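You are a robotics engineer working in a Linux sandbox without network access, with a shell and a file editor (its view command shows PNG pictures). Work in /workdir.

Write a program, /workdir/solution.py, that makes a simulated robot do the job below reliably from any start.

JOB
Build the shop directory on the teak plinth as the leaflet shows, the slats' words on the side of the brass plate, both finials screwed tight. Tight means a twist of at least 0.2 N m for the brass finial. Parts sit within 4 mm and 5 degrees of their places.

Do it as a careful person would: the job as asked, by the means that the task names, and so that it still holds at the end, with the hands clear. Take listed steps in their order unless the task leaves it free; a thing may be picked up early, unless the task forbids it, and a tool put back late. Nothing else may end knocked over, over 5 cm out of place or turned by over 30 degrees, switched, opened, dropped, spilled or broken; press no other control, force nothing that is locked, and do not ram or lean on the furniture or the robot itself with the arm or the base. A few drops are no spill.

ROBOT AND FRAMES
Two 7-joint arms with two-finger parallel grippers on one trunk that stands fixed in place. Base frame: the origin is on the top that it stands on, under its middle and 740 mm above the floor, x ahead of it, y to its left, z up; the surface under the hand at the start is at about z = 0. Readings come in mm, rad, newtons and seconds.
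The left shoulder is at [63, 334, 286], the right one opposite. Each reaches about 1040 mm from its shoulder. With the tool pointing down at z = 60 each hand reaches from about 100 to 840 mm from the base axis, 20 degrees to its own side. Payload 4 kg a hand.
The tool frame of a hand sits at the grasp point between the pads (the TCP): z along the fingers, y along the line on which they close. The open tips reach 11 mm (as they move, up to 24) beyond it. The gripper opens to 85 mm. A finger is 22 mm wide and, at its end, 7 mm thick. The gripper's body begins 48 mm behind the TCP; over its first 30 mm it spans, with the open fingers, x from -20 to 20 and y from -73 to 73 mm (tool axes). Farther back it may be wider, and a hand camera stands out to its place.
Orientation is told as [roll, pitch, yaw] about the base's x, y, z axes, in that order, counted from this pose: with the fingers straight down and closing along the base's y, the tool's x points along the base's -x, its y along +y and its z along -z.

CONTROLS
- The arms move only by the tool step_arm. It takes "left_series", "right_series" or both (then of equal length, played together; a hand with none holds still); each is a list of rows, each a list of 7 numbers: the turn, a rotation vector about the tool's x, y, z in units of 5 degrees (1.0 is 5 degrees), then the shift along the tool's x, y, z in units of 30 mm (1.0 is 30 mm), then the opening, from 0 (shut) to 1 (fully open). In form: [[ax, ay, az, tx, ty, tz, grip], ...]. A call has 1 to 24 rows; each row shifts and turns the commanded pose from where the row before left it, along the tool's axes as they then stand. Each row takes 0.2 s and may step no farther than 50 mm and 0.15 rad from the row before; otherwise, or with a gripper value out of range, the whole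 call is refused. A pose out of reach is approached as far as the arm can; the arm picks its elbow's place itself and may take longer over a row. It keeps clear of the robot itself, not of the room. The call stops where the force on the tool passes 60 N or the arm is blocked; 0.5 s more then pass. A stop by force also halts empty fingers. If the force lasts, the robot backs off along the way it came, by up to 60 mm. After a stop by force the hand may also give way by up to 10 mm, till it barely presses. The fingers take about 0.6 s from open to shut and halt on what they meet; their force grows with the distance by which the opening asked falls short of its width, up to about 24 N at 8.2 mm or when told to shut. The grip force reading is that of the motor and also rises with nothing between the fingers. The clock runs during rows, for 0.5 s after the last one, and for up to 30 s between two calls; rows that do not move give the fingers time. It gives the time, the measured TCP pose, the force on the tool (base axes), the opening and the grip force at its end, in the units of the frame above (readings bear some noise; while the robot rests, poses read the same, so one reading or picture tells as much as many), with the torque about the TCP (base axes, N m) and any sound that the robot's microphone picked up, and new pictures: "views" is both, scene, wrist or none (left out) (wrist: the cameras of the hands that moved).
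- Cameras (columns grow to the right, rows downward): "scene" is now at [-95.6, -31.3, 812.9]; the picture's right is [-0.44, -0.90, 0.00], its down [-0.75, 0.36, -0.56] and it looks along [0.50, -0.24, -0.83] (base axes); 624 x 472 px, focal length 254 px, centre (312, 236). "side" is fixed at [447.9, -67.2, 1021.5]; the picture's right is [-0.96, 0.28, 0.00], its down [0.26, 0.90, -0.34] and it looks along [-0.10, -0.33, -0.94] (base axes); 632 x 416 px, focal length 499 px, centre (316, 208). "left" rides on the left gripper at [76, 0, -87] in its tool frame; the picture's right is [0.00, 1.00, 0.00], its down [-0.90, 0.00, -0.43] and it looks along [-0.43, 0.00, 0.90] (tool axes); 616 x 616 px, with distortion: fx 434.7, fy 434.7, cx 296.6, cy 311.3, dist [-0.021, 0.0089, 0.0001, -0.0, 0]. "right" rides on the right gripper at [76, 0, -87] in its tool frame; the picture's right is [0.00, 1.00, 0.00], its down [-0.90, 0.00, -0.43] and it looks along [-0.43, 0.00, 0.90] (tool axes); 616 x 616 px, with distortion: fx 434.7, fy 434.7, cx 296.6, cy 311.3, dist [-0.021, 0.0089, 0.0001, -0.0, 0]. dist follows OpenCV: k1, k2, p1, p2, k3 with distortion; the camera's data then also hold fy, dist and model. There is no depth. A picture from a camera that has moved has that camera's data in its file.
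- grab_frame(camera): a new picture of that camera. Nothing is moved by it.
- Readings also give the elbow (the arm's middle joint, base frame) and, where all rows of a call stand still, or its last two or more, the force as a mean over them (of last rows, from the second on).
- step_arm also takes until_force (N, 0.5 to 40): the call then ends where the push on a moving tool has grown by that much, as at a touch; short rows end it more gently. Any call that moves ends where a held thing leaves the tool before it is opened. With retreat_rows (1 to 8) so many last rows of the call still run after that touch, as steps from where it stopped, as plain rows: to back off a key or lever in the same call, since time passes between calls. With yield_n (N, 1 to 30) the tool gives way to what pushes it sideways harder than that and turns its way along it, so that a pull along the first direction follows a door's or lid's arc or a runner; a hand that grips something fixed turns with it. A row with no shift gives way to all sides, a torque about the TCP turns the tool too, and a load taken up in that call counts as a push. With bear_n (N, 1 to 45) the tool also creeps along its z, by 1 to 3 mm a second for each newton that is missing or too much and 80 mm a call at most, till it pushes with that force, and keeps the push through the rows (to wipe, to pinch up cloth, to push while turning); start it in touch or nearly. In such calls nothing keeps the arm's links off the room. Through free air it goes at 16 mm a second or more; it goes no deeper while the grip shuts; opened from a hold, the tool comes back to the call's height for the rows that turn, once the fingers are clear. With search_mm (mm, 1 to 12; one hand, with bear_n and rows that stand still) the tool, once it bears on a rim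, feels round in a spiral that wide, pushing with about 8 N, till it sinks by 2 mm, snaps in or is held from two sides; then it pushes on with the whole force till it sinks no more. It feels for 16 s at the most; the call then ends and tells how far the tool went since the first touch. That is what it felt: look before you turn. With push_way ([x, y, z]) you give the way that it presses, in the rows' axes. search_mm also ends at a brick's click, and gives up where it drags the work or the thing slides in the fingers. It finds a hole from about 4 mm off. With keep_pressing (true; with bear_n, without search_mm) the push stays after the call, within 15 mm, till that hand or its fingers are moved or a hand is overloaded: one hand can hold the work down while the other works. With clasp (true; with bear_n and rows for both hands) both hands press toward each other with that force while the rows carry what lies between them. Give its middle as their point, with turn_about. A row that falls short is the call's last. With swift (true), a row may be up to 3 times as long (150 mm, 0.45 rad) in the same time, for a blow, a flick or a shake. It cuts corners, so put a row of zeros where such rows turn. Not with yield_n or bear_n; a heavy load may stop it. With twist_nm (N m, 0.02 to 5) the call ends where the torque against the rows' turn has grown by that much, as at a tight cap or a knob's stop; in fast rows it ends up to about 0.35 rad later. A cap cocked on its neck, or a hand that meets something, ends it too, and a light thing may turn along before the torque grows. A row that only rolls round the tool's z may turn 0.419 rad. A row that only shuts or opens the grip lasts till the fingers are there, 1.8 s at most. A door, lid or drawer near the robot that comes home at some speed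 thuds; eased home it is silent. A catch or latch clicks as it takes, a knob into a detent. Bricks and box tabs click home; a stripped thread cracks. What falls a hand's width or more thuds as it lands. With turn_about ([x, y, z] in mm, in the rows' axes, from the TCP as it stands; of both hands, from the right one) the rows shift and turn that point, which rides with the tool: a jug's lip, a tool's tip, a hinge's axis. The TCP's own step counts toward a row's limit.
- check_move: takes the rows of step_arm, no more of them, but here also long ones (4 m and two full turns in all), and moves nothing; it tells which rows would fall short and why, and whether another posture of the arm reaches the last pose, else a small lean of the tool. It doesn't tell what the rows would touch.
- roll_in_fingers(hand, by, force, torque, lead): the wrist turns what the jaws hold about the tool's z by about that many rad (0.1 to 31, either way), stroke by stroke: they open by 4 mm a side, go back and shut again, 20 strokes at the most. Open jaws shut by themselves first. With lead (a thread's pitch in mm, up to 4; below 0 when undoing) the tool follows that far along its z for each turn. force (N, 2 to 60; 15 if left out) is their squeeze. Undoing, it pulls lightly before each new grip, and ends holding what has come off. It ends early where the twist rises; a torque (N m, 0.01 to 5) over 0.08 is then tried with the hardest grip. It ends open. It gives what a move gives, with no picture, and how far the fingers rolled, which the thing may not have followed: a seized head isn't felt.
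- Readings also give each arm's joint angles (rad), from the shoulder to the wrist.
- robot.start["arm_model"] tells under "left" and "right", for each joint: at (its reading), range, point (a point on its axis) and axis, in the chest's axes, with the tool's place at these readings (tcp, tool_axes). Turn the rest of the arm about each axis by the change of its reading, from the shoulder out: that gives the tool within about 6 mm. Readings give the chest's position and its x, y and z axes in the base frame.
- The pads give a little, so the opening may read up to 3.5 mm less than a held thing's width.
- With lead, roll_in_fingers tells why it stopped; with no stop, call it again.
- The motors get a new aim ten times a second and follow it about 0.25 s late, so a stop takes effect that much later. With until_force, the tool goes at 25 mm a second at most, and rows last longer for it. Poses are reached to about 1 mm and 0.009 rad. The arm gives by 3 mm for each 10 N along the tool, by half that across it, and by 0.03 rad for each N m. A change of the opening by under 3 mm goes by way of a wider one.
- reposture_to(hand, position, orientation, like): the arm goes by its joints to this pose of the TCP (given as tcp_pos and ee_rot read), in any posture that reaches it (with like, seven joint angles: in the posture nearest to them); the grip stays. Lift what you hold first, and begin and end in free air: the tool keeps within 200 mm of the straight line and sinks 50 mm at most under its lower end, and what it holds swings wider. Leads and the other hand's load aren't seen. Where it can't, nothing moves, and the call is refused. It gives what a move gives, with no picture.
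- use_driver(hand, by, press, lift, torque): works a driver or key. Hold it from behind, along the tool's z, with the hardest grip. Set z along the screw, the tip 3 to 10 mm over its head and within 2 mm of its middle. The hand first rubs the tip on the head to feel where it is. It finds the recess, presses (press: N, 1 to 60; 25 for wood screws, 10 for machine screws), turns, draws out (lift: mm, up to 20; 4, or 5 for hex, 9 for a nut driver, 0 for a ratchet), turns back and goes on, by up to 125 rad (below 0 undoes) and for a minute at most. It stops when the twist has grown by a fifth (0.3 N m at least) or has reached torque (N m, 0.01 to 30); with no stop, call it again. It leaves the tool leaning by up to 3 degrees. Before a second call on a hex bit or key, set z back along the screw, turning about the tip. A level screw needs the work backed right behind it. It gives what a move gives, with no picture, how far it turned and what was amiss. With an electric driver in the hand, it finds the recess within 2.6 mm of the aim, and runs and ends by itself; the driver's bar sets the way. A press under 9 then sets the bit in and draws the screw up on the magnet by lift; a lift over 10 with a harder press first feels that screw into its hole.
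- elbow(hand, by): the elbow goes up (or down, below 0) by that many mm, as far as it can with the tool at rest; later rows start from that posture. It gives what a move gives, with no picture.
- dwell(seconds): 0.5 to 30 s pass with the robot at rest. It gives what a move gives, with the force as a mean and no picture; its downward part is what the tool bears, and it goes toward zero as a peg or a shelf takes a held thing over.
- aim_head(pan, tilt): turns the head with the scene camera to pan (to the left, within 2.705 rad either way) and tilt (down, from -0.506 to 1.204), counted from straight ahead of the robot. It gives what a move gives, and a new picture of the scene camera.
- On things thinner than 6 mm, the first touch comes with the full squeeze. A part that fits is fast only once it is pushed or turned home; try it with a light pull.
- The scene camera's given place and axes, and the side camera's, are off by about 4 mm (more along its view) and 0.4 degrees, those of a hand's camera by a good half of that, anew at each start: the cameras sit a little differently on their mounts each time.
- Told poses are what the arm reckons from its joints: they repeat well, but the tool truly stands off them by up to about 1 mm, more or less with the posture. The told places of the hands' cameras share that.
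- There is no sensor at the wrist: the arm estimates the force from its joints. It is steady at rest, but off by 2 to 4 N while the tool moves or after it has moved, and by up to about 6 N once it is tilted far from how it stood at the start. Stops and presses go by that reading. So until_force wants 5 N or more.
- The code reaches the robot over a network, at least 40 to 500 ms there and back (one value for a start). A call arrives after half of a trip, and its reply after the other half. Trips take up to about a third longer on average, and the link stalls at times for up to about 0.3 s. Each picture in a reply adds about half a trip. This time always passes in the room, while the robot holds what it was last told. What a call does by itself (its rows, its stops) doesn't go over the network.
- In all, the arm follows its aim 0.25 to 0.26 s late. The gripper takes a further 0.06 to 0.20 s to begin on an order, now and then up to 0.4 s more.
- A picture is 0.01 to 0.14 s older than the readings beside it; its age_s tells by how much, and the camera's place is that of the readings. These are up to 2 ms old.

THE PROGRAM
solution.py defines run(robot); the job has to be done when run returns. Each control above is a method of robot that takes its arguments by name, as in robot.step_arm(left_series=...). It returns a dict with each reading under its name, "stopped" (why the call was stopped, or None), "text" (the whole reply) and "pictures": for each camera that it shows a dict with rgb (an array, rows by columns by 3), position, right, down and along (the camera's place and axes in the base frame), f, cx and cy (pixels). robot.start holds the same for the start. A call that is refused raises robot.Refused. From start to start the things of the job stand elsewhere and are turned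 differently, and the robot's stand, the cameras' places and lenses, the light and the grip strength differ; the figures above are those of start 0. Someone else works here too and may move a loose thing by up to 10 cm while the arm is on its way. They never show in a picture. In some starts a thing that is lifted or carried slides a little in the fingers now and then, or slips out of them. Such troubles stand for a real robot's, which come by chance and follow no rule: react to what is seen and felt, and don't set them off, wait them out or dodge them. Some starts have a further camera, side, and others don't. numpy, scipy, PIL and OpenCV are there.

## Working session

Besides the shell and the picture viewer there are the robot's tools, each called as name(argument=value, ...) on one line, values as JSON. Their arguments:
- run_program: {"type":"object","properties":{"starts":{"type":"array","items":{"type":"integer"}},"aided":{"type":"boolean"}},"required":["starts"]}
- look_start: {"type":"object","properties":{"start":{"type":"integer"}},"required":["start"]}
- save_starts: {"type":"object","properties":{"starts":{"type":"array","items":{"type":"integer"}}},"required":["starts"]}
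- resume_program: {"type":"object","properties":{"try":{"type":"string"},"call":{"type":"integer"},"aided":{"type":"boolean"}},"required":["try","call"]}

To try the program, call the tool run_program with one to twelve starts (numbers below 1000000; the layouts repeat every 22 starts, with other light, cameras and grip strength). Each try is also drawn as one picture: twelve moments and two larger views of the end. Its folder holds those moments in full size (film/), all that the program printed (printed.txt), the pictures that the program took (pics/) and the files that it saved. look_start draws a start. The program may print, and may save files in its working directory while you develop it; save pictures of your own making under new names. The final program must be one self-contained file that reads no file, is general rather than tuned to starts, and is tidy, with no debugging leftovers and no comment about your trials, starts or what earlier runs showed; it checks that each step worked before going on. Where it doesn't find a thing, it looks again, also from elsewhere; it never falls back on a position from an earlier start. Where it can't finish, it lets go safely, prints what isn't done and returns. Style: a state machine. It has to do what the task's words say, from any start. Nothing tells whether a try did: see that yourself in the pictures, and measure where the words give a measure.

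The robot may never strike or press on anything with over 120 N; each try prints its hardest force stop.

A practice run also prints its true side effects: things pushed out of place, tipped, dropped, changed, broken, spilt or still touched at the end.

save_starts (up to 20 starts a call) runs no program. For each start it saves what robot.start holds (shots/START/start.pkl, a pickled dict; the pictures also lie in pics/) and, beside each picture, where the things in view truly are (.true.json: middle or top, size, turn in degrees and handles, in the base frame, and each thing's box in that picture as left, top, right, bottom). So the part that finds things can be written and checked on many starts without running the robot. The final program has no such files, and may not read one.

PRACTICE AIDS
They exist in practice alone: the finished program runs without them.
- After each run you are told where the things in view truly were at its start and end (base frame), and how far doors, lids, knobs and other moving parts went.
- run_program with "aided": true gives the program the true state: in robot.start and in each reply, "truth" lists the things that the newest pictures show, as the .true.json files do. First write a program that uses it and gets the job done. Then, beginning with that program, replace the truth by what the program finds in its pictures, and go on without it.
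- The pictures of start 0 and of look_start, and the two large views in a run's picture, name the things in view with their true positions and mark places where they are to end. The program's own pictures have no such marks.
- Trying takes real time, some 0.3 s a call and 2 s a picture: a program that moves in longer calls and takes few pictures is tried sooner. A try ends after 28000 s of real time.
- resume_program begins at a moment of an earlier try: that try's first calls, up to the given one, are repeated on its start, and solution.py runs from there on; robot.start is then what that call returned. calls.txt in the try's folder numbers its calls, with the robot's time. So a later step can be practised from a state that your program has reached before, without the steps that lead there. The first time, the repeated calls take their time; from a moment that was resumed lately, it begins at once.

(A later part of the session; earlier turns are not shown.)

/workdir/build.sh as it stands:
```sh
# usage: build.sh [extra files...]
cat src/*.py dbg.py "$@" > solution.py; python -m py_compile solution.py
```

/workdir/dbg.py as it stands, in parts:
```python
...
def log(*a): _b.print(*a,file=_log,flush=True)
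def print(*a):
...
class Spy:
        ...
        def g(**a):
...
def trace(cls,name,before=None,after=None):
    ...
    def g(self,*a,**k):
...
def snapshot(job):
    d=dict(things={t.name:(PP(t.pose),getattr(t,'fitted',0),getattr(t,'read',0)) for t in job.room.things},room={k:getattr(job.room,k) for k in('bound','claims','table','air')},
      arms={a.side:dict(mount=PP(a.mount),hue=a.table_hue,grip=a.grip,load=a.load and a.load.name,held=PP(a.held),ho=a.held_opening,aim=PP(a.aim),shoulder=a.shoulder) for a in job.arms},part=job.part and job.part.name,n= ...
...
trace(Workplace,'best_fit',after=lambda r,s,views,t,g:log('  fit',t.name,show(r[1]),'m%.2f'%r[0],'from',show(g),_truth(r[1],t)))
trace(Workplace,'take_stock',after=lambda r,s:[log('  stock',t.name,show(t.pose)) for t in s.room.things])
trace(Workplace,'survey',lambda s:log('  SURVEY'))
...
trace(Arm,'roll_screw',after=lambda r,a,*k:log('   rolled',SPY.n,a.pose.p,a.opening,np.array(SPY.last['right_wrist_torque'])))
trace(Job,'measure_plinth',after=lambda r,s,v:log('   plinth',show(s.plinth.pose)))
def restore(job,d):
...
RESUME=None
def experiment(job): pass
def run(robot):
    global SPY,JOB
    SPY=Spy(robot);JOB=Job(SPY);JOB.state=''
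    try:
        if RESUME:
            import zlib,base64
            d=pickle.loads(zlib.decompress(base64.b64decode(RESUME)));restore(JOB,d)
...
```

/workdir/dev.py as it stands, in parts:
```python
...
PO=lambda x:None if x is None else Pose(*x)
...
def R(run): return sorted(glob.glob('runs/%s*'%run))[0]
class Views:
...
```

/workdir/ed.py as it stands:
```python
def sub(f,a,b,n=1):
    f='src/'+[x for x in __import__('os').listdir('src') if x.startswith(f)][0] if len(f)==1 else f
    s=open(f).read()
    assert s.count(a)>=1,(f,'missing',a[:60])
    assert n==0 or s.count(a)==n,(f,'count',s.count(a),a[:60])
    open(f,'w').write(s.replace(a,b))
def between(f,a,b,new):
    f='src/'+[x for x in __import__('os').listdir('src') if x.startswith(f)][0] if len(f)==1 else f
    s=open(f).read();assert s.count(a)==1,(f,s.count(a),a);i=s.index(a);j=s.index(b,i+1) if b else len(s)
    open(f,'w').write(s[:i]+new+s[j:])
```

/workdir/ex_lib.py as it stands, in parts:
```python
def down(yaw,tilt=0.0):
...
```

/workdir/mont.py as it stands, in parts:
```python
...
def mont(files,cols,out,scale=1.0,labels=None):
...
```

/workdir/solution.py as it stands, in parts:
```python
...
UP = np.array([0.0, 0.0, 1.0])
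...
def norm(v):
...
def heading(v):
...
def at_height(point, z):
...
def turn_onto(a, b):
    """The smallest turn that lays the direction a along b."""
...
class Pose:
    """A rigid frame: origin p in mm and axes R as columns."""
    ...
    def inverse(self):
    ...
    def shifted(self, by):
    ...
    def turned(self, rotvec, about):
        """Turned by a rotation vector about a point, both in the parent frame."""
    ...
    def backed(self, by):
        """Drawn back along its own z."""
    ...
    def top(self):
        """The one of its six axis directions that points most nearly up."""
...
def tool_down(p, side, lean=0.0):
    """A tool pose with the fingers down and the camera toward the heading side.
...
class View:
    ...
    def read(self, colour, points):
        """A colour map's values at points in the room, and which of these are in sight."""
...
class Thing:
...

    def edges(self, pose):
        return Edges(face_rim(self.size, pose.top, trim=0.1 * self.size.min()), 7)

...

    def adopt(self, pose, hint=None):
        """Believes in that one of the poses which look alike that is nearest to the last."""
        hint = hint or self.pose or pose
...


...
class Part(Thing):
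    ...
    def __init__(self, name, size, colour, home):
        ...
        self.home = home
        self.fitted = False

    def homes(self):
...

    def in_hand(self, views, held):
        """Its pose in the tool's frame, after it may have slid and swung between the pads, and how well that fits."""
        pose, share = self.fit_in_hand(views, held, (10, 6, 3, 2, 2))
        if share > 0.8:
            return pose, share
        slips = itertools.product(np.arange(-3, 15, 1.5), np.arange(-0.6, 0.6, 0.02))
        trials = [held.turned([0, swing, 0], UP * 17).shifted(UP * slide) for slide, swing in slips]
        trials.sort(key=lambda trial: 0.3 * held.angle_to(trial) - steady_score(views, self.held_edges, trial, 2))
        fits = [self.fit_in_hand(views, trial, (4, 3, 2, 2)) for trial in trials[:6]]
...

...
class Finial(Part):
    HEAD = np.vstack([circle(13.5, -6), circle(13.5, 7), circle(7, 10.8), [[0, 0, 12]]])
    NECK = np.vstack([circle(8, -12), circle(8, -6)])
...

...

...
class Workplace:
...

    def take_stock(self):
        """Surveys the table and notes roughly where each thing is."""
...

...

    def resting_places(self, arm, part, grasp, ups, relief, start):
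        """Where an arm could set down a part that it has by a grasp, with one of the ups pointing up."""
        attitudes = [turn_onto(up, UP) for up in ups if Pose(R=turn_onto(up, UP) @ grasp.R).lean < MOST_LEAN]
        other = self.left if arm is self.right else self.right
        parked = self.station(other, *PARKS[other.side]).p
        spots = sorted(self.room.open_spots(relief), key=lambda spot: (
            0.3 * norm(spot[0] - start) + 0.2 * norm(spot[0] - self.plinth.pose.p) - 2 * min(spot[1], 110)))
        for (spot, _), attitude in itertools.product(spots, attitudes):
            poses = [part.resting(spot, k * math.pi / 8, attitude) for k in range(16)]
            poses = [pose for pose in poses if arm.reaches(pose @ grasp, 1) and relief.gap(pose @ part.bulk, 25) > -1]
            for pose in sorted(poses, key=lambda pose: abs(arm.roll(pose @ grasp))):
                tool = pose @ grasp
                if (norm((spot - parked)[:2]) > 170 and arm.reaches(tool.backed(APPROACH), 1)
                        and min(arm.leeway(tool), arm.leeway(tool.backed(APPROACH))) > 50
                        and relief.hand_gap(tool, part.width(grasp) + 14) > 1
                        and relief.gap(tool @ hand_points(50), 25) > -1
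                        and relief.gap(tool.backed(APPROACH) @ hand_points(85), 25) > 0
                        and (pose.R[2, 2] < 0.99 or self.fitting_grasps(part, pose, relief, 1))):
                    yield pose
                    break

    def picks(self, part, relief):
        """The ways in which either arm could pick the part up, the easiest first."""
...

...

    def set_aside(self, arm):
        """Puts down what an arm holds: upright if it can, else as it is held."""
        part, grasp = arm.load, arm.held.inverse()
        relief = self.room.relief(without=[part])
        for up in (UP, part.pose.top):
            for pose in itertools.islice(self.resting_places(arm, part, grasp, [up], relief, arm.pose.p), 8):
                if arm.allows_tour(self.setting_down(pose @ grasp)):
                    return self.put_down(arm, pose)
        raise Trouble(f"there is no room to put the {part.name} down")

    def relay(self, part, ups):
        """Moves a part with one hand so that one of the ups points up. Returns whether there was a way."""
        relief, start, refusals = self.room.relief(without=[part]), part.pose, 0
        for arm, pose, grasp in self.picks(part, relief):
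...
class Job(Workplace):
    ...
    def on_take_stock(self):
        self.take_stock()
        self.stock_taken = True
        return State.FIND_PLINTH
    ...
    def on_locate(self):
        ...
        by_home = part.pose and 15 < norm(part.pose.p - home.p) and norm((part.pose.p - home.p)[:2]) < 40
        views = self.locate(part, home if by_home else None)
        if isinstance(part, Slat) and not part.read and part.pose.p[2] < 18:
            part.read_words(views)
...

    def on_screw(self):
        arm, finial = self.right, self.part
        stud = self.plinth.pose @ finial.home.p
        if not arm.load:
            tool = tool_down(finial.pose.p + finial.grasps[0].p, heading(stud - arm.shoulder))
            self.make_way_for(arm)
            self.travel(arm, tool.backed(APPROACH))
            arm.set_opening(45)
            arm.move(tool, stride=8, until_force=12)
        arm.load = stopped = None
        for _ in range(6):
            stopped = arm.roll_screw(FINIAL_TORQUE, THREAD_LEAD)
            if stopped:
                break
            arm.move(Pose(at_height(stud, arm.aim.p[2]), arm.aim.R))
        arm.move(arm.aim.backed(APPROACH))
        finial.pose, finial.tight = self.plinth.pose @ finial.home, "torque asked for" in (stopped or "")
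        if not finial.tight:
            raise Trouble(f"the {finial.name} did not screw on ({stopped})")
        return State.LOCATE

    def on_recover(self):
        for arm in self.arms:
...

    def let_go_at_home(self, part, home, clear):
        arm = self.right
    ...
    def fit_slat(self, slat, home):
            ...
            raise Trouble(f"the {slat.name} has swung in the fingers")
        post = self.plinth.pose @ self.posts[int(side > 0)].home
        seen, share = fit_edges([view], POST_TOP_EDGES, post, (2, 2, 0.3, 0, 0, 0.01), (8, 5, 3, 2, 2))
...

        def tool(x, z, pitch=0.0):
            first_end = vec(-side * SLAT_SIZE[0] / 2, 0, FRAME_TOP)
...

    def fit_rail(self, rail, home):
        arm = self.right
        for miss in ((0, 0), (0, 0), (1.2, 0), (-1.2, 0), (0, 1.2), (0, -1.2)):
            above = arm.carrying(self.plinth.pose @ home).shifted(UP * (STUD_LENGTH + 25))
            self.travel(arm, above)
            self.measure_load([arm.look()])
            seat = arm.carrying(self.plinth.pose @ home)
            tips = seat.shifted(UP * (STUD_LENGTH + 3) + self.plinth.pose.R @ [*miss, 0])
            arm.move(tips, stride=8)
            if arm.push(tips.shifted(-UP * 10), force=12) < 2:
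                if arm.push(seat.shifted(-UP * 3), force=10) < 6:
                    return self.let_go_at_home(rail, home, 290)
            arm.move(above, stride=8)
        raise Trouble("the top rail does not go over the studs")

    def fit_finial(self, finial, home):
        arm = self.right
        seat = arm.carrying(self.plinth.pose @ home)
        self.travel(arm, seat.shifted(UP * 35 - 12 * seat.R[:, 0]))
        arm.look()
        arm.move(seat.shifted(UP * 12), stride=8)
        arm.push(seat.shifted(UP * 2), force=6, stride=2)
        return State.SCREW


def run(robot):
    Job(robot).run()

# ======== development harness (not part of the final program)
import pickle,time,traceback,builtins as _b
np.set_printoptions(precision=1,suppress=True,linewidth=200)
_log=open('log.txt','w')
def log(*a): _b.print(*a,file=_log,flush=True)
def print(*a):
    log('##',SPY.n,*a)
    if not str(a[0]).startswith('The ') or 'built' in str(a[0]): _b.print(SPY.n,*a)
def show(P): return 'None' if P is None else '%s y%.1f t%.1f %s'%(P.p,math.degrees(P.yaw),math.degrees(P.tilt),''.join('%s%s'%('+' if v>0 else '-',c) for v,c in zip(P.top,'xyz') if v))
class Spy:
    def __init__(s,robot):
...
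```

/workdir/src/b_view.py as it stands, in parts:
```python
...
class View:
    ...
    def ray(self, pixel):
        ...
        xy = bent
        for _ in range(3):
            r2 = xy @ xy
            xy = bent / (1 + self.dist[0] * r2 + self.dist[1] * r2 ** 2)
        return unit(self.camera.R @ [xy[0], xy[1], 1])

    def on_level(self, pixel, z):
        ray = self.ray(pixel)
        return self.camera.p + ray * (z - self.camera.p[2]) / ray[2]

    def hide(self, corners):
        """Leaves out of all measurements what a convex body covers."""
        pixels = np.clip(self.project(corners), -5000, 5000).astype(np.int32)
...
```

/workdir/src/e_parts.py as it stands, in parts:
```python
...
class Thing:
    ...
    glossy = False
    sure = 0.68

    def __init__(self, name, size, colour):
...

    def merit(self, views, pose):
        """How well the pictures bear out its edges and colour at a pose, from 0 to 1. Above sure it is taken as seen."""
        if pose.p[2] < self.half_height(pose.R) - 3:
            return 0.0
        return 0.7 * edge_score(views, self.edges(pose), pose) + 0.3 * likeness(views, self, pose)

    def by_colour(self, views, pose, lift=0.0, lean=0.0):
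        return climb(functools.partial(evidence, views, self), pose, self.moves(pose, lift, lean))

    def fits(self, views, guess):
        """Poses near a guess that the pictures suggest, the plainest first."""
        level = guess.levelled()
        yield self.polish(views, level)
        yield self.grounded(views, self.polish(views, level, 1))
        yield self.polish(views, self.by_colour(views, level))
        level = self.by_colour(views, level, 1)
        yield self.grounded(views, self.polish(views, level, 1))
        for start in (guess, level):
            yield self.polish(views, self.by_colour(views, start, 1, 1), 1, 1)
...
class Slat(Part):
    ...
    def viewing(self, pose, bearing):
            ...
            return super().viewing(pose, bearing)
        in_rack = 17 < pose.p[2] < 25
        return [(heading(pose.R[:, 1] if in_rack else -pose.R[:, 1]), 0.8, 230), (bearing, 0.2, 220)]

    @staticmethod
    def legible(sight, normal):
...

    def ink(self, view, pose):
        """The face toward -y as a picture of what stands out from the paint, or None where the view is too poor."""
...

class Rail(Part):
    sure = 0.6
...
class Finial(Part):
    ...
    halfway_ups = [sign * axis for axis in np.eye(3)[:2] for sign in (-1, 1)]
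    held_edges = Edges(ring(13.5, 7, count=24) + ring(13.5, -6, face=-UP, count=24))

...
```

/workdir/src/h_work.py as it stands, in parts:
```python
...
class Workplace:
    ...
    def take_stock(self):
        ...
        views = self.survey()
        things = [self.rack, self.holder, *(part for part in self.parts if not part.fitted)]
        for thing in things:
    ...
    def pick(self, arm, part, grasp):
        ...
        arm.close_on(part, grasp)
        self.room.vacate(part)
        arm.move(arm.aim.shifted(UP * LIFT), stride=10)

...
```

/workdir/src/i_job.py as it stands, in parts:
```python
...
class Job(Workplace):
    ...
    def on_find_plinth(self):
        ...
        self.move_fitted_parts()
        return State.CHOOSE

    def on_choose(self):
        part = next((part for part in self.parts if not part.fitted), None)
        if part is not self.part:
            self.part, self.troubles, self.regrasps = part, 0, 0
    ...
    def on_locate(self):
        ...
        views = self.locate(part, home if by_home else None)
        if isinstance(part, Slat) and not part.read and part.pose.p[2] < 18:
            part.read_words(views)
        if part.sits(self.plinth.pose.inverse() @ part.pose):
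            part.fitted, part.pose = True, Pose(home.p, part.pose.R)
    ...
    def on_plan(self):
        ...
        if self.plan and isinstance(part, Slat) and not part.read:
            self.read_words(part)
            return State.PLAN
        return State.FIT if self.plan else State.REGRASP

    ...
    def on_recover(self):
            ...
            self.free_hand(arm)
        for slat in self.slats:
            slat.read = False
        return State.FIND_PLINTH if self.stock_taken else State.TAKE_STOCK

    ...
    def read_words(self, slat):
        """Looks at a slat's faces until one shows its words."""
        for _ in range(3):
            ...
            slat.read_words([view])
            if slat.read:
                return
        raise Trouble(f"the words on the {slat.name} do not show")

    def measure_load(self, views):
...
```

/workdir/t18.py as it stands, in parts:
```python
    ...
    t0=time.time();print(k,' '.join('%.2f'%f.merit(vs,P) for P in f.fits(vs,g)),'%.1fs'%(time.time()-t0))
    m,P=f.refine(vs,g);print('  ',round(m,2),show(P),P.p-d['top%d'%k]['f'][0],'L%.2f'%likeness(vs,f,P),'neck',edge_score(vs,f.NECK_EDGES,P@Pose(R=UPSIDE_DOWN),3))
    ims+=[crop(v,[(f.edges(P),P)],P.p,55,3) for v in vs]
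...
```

View /workdir/tmp/a.png

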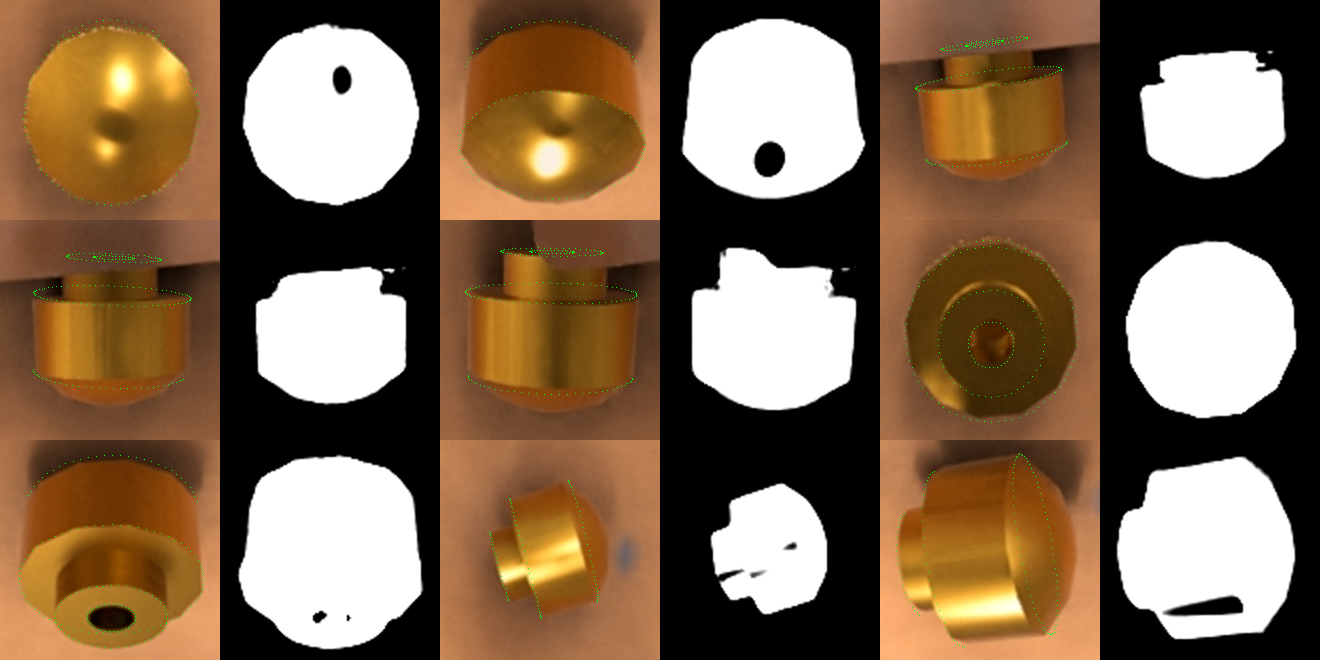

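```bash
cd /workdir && python - <<'E'
from ed import *
between('e','    HEAD = np.vstack','    NECK_EDGES','''    HEAD = np.vstack([circle(13.4, -5.5), circle(13.4, 7), circle(7, 10.8), [[0, 0, 12]]])
    NECK = np.vstack([circle(8, -12), circle(8, -5.5)])
''')
sub('e','ring(13.5, 7, count=24) + ring(13.5, -6, face=-UP, count=24)','ring(13.3, 7, count=24) + ring(13.3, -5.5, face=-UP, count=24)')
sub('e','''    sure = 0.6
    rests = [(UPRIGHT, 0), (UPRIGHT, 39)]''','''    sure = 0.62
    rests = [(UPRIGHT, 0), (UPRIGHT, 39)]''')
between('e','''    def edges(self, pose):
        return self.held_edges if pose.top[2] > 0 else self.held_edges + self.NECK''','    def in_hand(self, views, held):\n        slides = [held.shifted(vec','''    def merit(self, views, pose):
        return 0.3 * edge_score(views, self.held_edges, pose) + 0.7 * likeness(views, self, pose)

    def polish(self, views, pose, lift=0.0, lean=0.0):
        return self.by_colour(views, pose, lift, lean)

    def fits(self, views, guess):
        """Its outline tells whether it lies on its side, and the bore in its neck whether it is upside down."""
        middle = self.by_colour(views, Pose(guess.p), 1).p
        attitudes = [UPRIGHT] + [spin @ ON_END for spin in self.SPINS[::2] if self.handled]
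        pose = max((self.by_colour(views, Pose(middle, attitude), 1) for attitude in attitudes),
                   key=functools.partial(evidence, views, self))
        if pose.top[2] and self.handled:
            flipped = fit_edges(views, self.held_edges + self.NECK_EDGES, Pose(pose.p, UPSIDE_DOWN), (1, 1, 1, 0, 0, 0))[0]
            pose = flipped if edge_score(views, self.NECK_EDGES, flipped) > 0.68 else pose
        yield self.grounded(views, pose)

''')
sub('e','''        self.fitted = False
''','''        self.handled = self.fitted = False
''')
sub('e','''    def adopt(self, pose, hint=None):
        self.pose = Pose(pose.p, pose.R @ UPSIDE_DOWN)''','''    def in_hand(self, views, held):
        """Only its holes tell how far along it the fingers are."""
        held = super().in_hand(views, held)[0]
        slides = [held.shifted(slide * held.R[:, 0]) for slide in np.arange(-10, 10.1, 0.25)]
        return self.fit_in_hand(views, max(slides, key=lambda pose: edge_score(views, HOLE_EDGES, pose)), (2, 2, 2))

    def adopt(self, pose, hint=None):
        self.pose = Pose(pose.p, pose.R @ UPSIDE_DOWN)''')
# ---- handling
between('h','    def resting_places(','    def picks(','''    def resting_places(self, arm, part, grasp, ups, relief, start):
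        """Where an arm could set down a part that it has by a grasp, with one of the ups pointing up."""
        attitudes = [turn_onto(up, UP) for up in ups if Pose(R=turn_onto(up, UP) @ grasp.R).lean < MOST_LEAN]
        other = self.left if arm is self.right else self.right
        parked = self.station(other, *PARKS[other.side]).p
        spots = sorted(self.room.open_spots(relief), key=lambda spot: (
            0.3 * norm(spot[0] - start) + 0.2 * norm(spot[0] - self.plinth.pose.p) - 2 * min(spot[1], 110)))
        for (spot, _), attitude in itertools.product(spots, attitudes):
            lowest = (part.resting(spot, 0, attitude) @ grasp @ hand_points(round(part.width(grasp))))[:, 2].min()
            poses = [part.resting(spot, k * math.pi / 8, attitude, max(0.0, 1 - lowest)) for k in range(16)]
            poses = [pose for pose in poses if arm.reaches(pose @ grasp, 1) and relief.gap(pose @ part.bulk, 25) > -1]
            for pose in sorted(poses, key=lambda pose: abs(arm.roll(pose @ grasp))):
                tool = pose @ grasp
                if (norm((spot - parked)[:2]) > 170 and arm.reaches(tool.backed(APPROACH), 1)
                        and min(arm.leeway(tool), arm.leeway(tool.backed(APPROACH))) > 50
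                        and relief.gap(tool @ hand_points(50), 25) > -1
                        and relief.gap(tool.backed(APPROACH) @ hand_points(85), 25) > 0
                        and (pose.R[2, 2] < 0.99 or self.fitting_grasps(part, pose, relief, 1))):
                    yield pose
                    break

''')
between('h','    def set_aside(','    def relay(','''    def set_aside(self, arm):
        """Puts down what an arm holds: upright if it can, else as it is held, and at worst right where it is."""
        part, grasp = arm.load, arm.held.inverse()
        relief = self.room.relief(without=[part])
        for up in (UP, part.pose.top):
            for pose in itertools.islice(self.resting_places(arm, part, grasp, [up], relief, arm.pose.p), 8):
                if arm.allows_tour(self.setting_down(pose @ grasp)):
                    return self.put_down(arm, pose)
        arm.push(Pose(at_height(arm.aim.p, 20), arm.aim.R), force=8)
        arm.let_go()
        arm.move(arm.aim.backed(APPROACH), stride=12)

''')
sub('h','''        self.room.vacate(part)
''','''        part.handled = True
        self.room.vacate(part)
''')
# ---- job
sub('i','''        views = self.locate(part, home if by_home else None)
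''','''        expected = part.pose
        views = self.locate(part, home if by_home else None)
        if expected and self.store_of(part) and not part.handled and norm(part.pose.p - expected.p) > 25:
            return State.TAKE_STOCK
''')
sub('i','''        self.take_stock()
        self.stock_taken''','''        self.take_stock(but=self.part)
        self.stock_taken''')
sub('h','def take_stock(self):','def take_stock(self, but=None):')
sub('h','if not part.fitted)]','if not part.fitted and part is not but)]')
between('i','    def on_screw(self):','    def on_recover(','''    def on_screw(self):
        arm, finial = self.right, self.part
        if not arm.load:
            tool = tool_down(finial.pose.p + finial.grasps[0].p, heading(finial.pose.p - arm.shoulder))
            self.make_way_for(arm)
            self.travel(arm, tool.backed(APPROACH))
            arm.set_opening(45)
            arm.move(tool, stride=8, until_force=12)
        stud, arm.load, stopped = finial.pose.p, None, None
        for _ in range(6):
            stopped = arm.roll_screw(FINIAL_TORQUE, THREAD_LEAD)
            if stopped:
                break
            arm.move(Pose(at_height(stud, arm.aim.p[2]), arm.aim.R))
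        arm.set_opening(45)
        arm.move(arm.aim.backed(APPROACH))
        finial.pose, finial.tight = self.plinth.pose @ finial.home, "torque asked for" in (stopped or "")
        if not finial.tight:
            raise Trouble(f"the {finial.name} did not screw on ({stopped})")
        return State.LOCATE

''')
sub('i','''    def let_go_at_home(''','''    def measure_frame(self, view, part, edges):
        """The plinth's pose, shifted so that a fitted part is where the right hand's camera shows it."""
        expected = self.plinth.pose @ part.home
        seen, share = fit_edges([view], edges, expected, (2, 2, 0.3, 0, 0, 0.003), (8, 5, 3, 2, 2))
        if share < 0.45:
            raise Trouble(f"the {part.name} is no longer where it was")
        return self.plinth.pose.shifted(seen.p - expected.p)

    def let_go_at_home(''')
between('i','        post = self.plinth.pose @ self.posts[int(side > 0)].home','        def tool(','''        frame = self.measure_frame(view, self.posts[int(side > 0)], POST_TOP_EDGES)

''')
between('i','    def fit_rail(','def run(robot)','''    def fit_rail(self, rail, home):
        arm = self.right
        for miss in ((0, 0, 0), (0, 0, 0), (0, 0, 0.01), (0, 0, -0.01), (1.2, 0, 0), (-1.2, 0, 0)):
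            above = arm.carrying(self.plinth.pose @ home).shifted(UP * (STUD_LENGTH + 20))
            near = self.posts[int((self.plinth.pose.inverse() @ above).R[0, 0] > 0)]
            self.travel(arm, above.shifted(75 * above.R[:, 1]))
            arm.look()
            arm.move(above.shifted(40 * above.R[:, 1]))
            view = arm.look()
            self.measure_load([view])
            frame = self.measure_frame(view, near, POST_TOP_EDGES)
            seat = arm.carrying(frame.turned(UP * miss[2], frame @ near.home.p).shifted(miss[0] * frame.R[:, 0]) @ home)
            tips = seat.shifted(UP * (STUD_LENGTH + 3))
            arm.move(tips.shifted(UP * 10), tips, stride=10)
            if arm.push(tips.shifted(-UP * 10), force=8, stride=2) < 2:
                if arm.push(seat.shifted(-UP * 3), force=10) < 6:
                    return self.let_go_at_home(rail, home, 290)
            arm.move(Pose(at_height(arm.aim.p, above.p[2]), arm.aim.R), stride=8)
        raise Trouble("the top rail does not go over the studs")

    def fit_finial(self, finial, home):
        """Sets it on its stud, over which it sinks a little before the thread takes."""
        arm = self.right
        for miss in ((0, 0), (0, 0), (1.2, 0), (-1.2, 0), (0, 1.2), (0, -1.2)):
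            hover = arm.carrying(self.plinth.pose @ home).shifted(UP * 30)
            self.travel(arm, hover.shifted(-25 * hover.R[:, 0]))
            view = arm.look()
            self.measure_load([view])
            frame = self.measure_frame(view, self.rail, self.rail.held_edges)
            tip = arm.carrying(frame @ home).shifted(UP * (STUD_LENGTH - RAIL_SIZE[2]) + hover.R @ [*miss, 0])
            arm.move(tip.shifted(UP * 8), tip.shifted(UP * 2), stride=8)
            if arm.push(tip.shifted(-UP * 8), force=6, stride=1.5) < 6.3:
                return State.SCREW
            arm.move(tip.shifted(UP * 20), stride=8)
        raise Trouble(f"the {finial.name} does not go onto its stud")


''')
sub('dbg.py',"trace(Job,'measure_plinth'","trace(Job,'measure_frame',after=lambda r,s,v,p,e:log('   frame d',s.plinth.pose.R.T@(r.p-s.plinth.pose.p)))\ntrace(Job,'measure_plinth'")
sub('dbg.py',"lambda r,s:[log('  stock'","lambda r,s,**k:[log('  stock'")
sub('dbg.py',"getattr(t,'read',0))","getattr(t,'read',0),getattr(t,'handled',0),getattr(t,'tight',0))")
for f in('dbg.py','dev.py'):
    s=open(f).read()
    import re
    s,n=re.subn(r"for k,\(p,f,r\) in d\['things'\].items\(\): by\[k\].pose,by\[k\].fitted,by\[k\].read=(\w+)\(p\),f,r",r"for k,(p,f,r,*e) in d['things'].items(): by[k].pose,by[k].fitted,by[k].read,by[k].handled,by[k].tight=\1(p),f,r,*(e or (1,0))",s);assert n==1
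    open(f,'w').write(s)
sub('dbg.py',"    SPY=Spy(robot);JOB=Job(SPY)","    if RESUME and 'arm_model' not in robot.start: robot.start.update({'arm_model':{s:{'point':[0,[0,0,0]]} for s in('left','right')}})\n    SPY=Spy(robot);JOB=Job(SPY)")
sub('dbg.py',"        if RESUME:\n","        if RESUME and robot.start['time_s']>0:\n")
E
sed -i 's/^ims=\[\];f=Finial(.f.,1)/ims=[];f=Finial("f",1);f.handled=True/; s/edge_score(vs,f.NECK_EDGES,P@Pose(R=UPSIDE_DOWN),3))/edge_score(vs,f.NECK_EDGES,fit_edges(vs,f.held_edges+f.NECK_EDGES,Pose(P.p,UPSIDE_DOWN),(1,1,1,0,0,0))[0]),P.R[:,2])/' t18.py; python t18.py; sh build.sh && grep -n "RESUME" solution.py
```

```text
0 0.93 0.6s
   0.93 [ 280.7 -229.9   12. ] y21.7 t0.0 +z [-0.25  0.09  0.  ] L0.94 neck 0.43030664324760437 [0. 0. 1.]
1 0.83 0.3s
   0.83 [ 289.8 -318.    13.4] y0.0 t0.0 -x [-0.25  0.98  1.4 ] L0.86 neck 0.44221243262290955 [ 0.79 -0.62  0.  ]
2 0.80 0.3s
   0.8 [ 291.8 -315.9   13.4] y120.0 t0.0 -x [-0.25  0.07  1.4 ] L0.86 neck 0.31100964546203613 [-0.69  0.72  0.  ]
3 0.84 0.3s
   0.84 [ 317.1 -287.2   13.4] y120.0 t0.0 -x [ 0.13 -0.2   1.4 ] L0.90 neck 0.3148062527179718 [-0.7   0.72  0.  ]
4 0.96 0.6s
   0.96 [ 272.2 -226.3   12. ] y-24.2 t0.0 -z [-0.84  0.72  0.  ] L0.98 neck 0.8302618265151978 [ 0. -0. -1.]
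5 0.84 0.5s
   0.84 [ 237.2 -286.6   13.4] y-60.0 t0.0 -x [0.16 0.38 1.4 ] L0.92 neck 0.6864086389541626 [-0.47 -0.88  0.  ]
2085:RESUME=None
2089:    if RESUME and 'arm_model' not in robot.start: robot.start.update({'arm_model':{s:{'point':[0,[0,0,0]]} for s in('left','right')}})
2092:        if RESUME and robot.start['time_s']>0:
2094:            d=pickle.loads(zlib.decompress(base64.b64decode(RESUME)));restore(JOB,d)
```

```bash
cd /workdir && cat > t20.py <<'E'
from dev import *
out=[]
for run in('019_start13','019_start9','019_start4','018_start5','018_start0'):
    V=Views(run)
    for i,d in enumerate(V.d):
        if d['load'] or not d['part'] or 'slat' not in d['part'] or d['state'] not in('LOCATE','PLAN'): continue
        P=PO(d['things'][d['part']]);s=Slat(d['part'].split()[0])
        if P is None or P.p[2]>30: continue
        v=V[i]
        for flip in(UPRIGHT,HALF_TURN):
            Q=Pose(P.p,P.R@flip)
            if not s.legible(v.camera.p-Q.p,-Q.R[:,1]): continue
            Q=s.polish([v],Q);ink=s.ink(v,Q)
            if ink is not None: out.append((run,i,d['part'],Q.p[2],ink))
pickle.dump(out,open('tmp/inks.pkl','wb'))
seen=set();ims=[];lab=[]
for r,i,n,z,ink in out:
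    if (r,n,round(z),ink.mean()>.05) in seen: continue
    seen.add((r,n,round(z),ink.mean()>.05));ims.append(cv2.cvtColor(np.clip(ink*250,0,255).astype(np.uint8),8));lab.append('%s %d %s'%(r[9:],i,n[:3]))
mont(ims,2,'tmp/a.png',1,lab)
E
python t20.py
```

```text
(no output)
```

View /workdir/tmp/a.png

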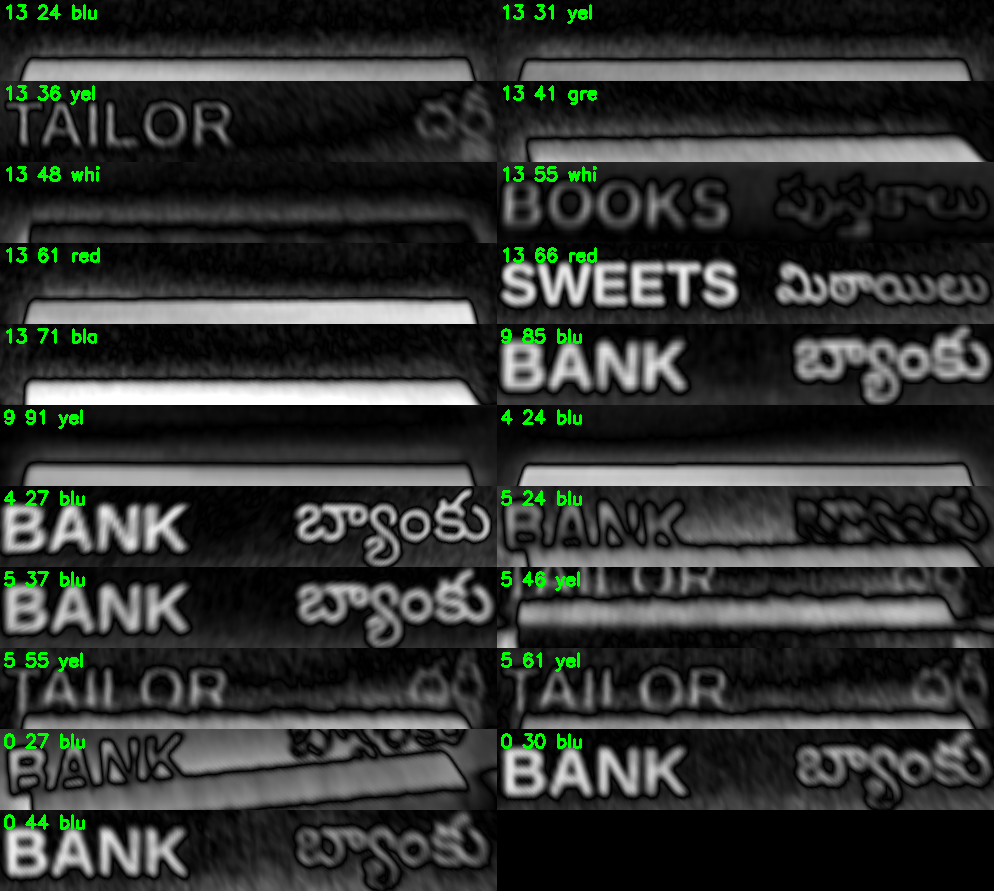

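```bash
cd /workdir && cat > t20.py <<'E'
from dev import *
out=[]
def face(s,view,pose):
    x, z = np.meshgrid(np.arange(-64, 64.1, 0.25), np.arange(10, -10.1, -0.25))
    pixels = view.project(pose @ np.stack([x, np.full_like(x, -SLAT_SIZE[1] / 2), z], -1))
    if view.sample(view.free, pixels).mean() < 0.99: return None
    return view.sample(view.tone, pixels)
for run in sys.argv[1:]:
    V=Views(run)
    for i,d in enumerate(V.d):
        if d['load'] or not d['part'] or 'slat' not in d['part'] or d['state'] not in('LOCATE','PLAN'): continue
        P=PO(d['things'][d['part']]);s=Slat(d['part'].split()[0])
        if P is None: continue
        v=V[i]
        for flip in(UPRIGHT,HALF_TURN):
            Q=Pose(P.p,P.R@flip)
            if not s.legible(v.camera.p-Q.p,-Q.R[:,1]): continue
            Q=s.polish([v],Q);ink=face(s,v,Q)
            if ink is not None and s.merit([v],Q)>.75: out.append((run,i,d['part'],Q.p[2],flip is UPRIGHT,ink))
pickle.dump(out,open('tmp/inks.pkl','wb'))
E
cat > t21.py <<'E'
from dev import *
seen={}
for r,i,n,z,front,f in pickle.load(open('tmp/inks.pkl','rb')):
    k=(r,n,round(z/4),front);seen[k]=seen.get(k,0)+1
    if seen[k]>1: continue
    t=f.mean(2);g=cv2.GaussianBlur(t,(0,0),1.6,sigmaY=1.6);g=(g[:,4:]-g[:,:-4])
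    band=g[20:61] if abs(z-21)>3 else g[18:50]
    L,R_=band[:,8:200],band[:,-200:-8]
    coh=lambda h:(h.mean(0)**2).sum()/(h**2).mean(0).sum()
    print(r[9:],i,n[:5],'z%.0f'%z,'F' if front else 'b','str %.3f %.3f'%(np.percentile(abs(L),90),np.percentile(abs(R_),90)),'coh %.2f %.2f'%(coh(L),coh(R_)))
E
python t20.py 019_start13 019_start9 019_start4 018_start5 018_start0; python t21.py | paste - -
```

```text
13 24 blue  z21 b str 0.030 0.029 coh 0.33 0.24	13 26 blue  z21 F str 0.264 0.385 coh 0.65 0.44
13 29 blue  z51 F str 0.419 0.331 coh 0.62 0.36	13 31 yello z21 b str 0.026 0.025 coh 0.24 0.22
13 36 yello z13 F str 0.304 0.070 coh 0.66 0.34	13 39 yello z77 F str 0.362 0.154 coh 0.68 0.38
13 41 green z21 b str 0.033 0.028 coh 0.21 0.44	13 43 green z21 F str 0.149 0.354 coh 0.47 0.31
13 46 green z103 F str 0.242 0.302 coh 0.57 0.34	13 48 white z21 b str 0.018 0.018 coh 0.30 0.34
13 50 white z21 F str 0.246 0.219 coh 0.54 0.43	13 55 white z13 F str 0.203 0.082 coh 0.74 0.39
13 59 white z129 F str 0.422 0.188 coh 0.63 0.37	13 61 red s z21 b str 0.030 0.028 coh 0.34 0.29
13 66 red s z13 F str 0.421 0.198 coh 0.59 0.24	13 69 red s z155 F str 0.373 0.246 coh 0.61 0.31
13 71 black z21 b str 0.040 0.034 coh 0.40 0.28	13 73 black z21 F str 0.309 0.415 coh 0.76 0.26
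13 76 black z181 F str 0.513 0.419 coh 0.68 0.26	9 85 blue  z13 F str 0.315 0.220 coh 0.66 0.38
9 89 blue  z52 F str 0.501 0.388 coh 0.63 0.32	9 91 yello z21 b str 0.011 0.008 coh 0.39 0.30
4 24 blue  z21 b str 0.009 0.010 coh 0.28 0.32	4 27 blue  z13 F str 0.328 0.360 coh 0.60 0.30
5 24 blue  z21 F str 0.283 0.139 coh 0.73 0.38	5 37 blue  z13 F str 0.304 0.238 coh 0.64 0.30
5 40 blue  z52 F str 0.341 0.244 coh 0.65 0.32	5 55 yello z23 F str 0.232 0.095 coh 0.68 0.43
5 61 yello z20 F str 0.222 0.084 coh 0.66 0.38	0 27 blue  z21 F str 0.362 0.125 coh 0.67 0.36
0 30 blue  z13 F str 0.351 0.203 coh 0.62 0.26	0 44 blue  z15 F str 0.357 0.184 coh 0.63 0.25
```

```bash
cd /workdir && python - <<'E'
from ed import *
between('e','    def ink(self, view, pose):','class Rail(','''    def strokes(self, view, pose):
        """The steps in tone along the left and the right end of the face toward -y, or None for a poor view."""
        x, z = np.meshgrid(np.arange(-62, 62.1, 0.25), np.arange(-2.5 if self.in_rack(pose) else -5, 5.1, 0.25))
        pixels = view.project(pose @ np.stack([x, np.full_like(x, -SLAT_SIZE[1] / 2), z], -1))
        if not self.legible(view.camera.p - pose.p, -pose.R[:, 1]) or view.sample(view.free, pixels).mean() < 0.99:
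            return None
        tone = cv2.GaussianBlur(view.sample(view.tone, pixels).mean(2), (0, 0), 1.6)
        steps = tone[:, 4:] - tone[:, :-4]
        return np.array([steps[:, :192], steps[:, -192:]])

    def read_words(self, views):
        """Turns the believed pose so that the words are on its front, the straight-stemmed capitals at the left."""
        for view, flip in itertools.product(views, (UPRIGHT, HALF_TURN)):
            pose = self.pose @ Pose(R=flip)
            steps = self.strokes(view, pose)
            if steps is not None:
                self.read = np.percentile(abs(steps), 92) > 0.09
                left, right = (steps.mean(1) ** 2).mean(1) / (steps ** 2).mean((1, 2))
                upright = UPRIGHT if left > right else HALF_TURN @ UPSIDE_DOWN
                self.pose = pose @ Pose(R=upright if self.read else HALF_TURN)
                if self.read:
                    return


''')
sub('e','''        in_rack = 17 < pose.p[2] < 25
        return [(heading(pose.R[:, 1] if in_rack else -pose.R[:, 1]), 0.8, 230), (bearing, 0.2, 220)]

''','''        return [(heading(pose.R[:, 1] if self.in_rack(pose) else -pose.R[:, 1]), 0.8, 230), (bearing, 0.2, 220)]

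    @staticmethod
    def in_rack(pose):
        return pose.top[2] > 0 and 17 < pose.p[2] < 25

''')
sub('i','''        if isinstance(part, Slat) and not part.read and part.pose.p[2] < 18:
            part.read_words(views)
''','')
sub('i','''            return State.CHOOSE
        return State.SCREW''','''            return State.CHOOSE
        if isinstance(part, Slat):
            part.read = False
            part.read_words(views)
        return State.SCREW''')
sub('i','''            self.read_words(part)
            return State.PLAN
''','''            return State.PLAN if self.read_words(part) else State.REGRASP
''')
sub('i','''        for slat in self.slats:
            slat.read = False
''','')
sub('i','"""Looks at a slat\'s faces until one shows its words."""','"""Looks at a slat\'s faces until one shows its words. Returns whether one did."""')
sub('i','''            if slat.read:
                return
        raise Trouble(f"the words on the {slat.name} do not show")
''','''            if slat.read:
                break
        return slat.read
''')
sub('i','''        for _ in range(3):
            front = -slat.pose.R[:, 1]
            view = self.look_at(slat, slat.pose.p, heading(front), 0.9, 220, lambda sight: slat.legible(sight, front))
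            if view is None:
                slat.pose = Pose(slat.pose.p, slat.pose.R @ HALF_TURN)
                continue
            slat.pose = slat.polish([view], slat.pose)
            slat.read_words([view])
            if slat.read:
                break
''','''        for _ in range(2):
            front = -slat.pose.R[:, 1]
            view = self.look_at(slat, slat.pose.p, heading(front), 0.9, 220, lambda sight: slat.legible(sight, front))
            if view and not slat.read:
                slat.pose = slat.polish([view], slat.pose)
                slat.read_words([view])
            if slat.read or not view:
                break
''')
sub('i','if view and not slat.read:','if view:')
E
cat > t21.py <<'E'
from cases import *
V=Views('019_start13')
for i in (24,26,36,43,50,55,66,73):
    v=V[i];s=Slat(v.x['part'].split()[0]);P=s.polish([v],v.things[s.name])
    r=[]
    for tw in s.twins:
        s.pose=P@Pose(R=tw);s.read=False;s.read_words([v]);r.append((int(s.read),round(s.pose.angle_to(P),1)))
    print(i,r)
E
python t21.py; rm -f resume.py; sh build.sh
```

```text
24 [(0, 0.0), (0, 0.0), (0, 3.1), (0, 3.1)]
26 [(1, 0.0), (1, 0.0), (1, 0.0), (1, 0.0)]
36 [(1, 0.0), (1, 0.0), (1, 0.0), (1, 0.0)]
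43 [(1, 0.0), (1, 0.0), (1, 0.0), (1, 0.0)]
50 [(1, 0.0), (1, 0.0), (1, 0.0), (1, 0.0)]
55 [(1, 0.0), (1, 0.0), (1, 0.0), (1, 0.0)]
66 [(1, 0.0), (1, 0.0), (1, 0.0), (1, 0.0)]
73 [(1, 0.0), (1, 0.0), (1, 0.0), (1, 0.0)]
```

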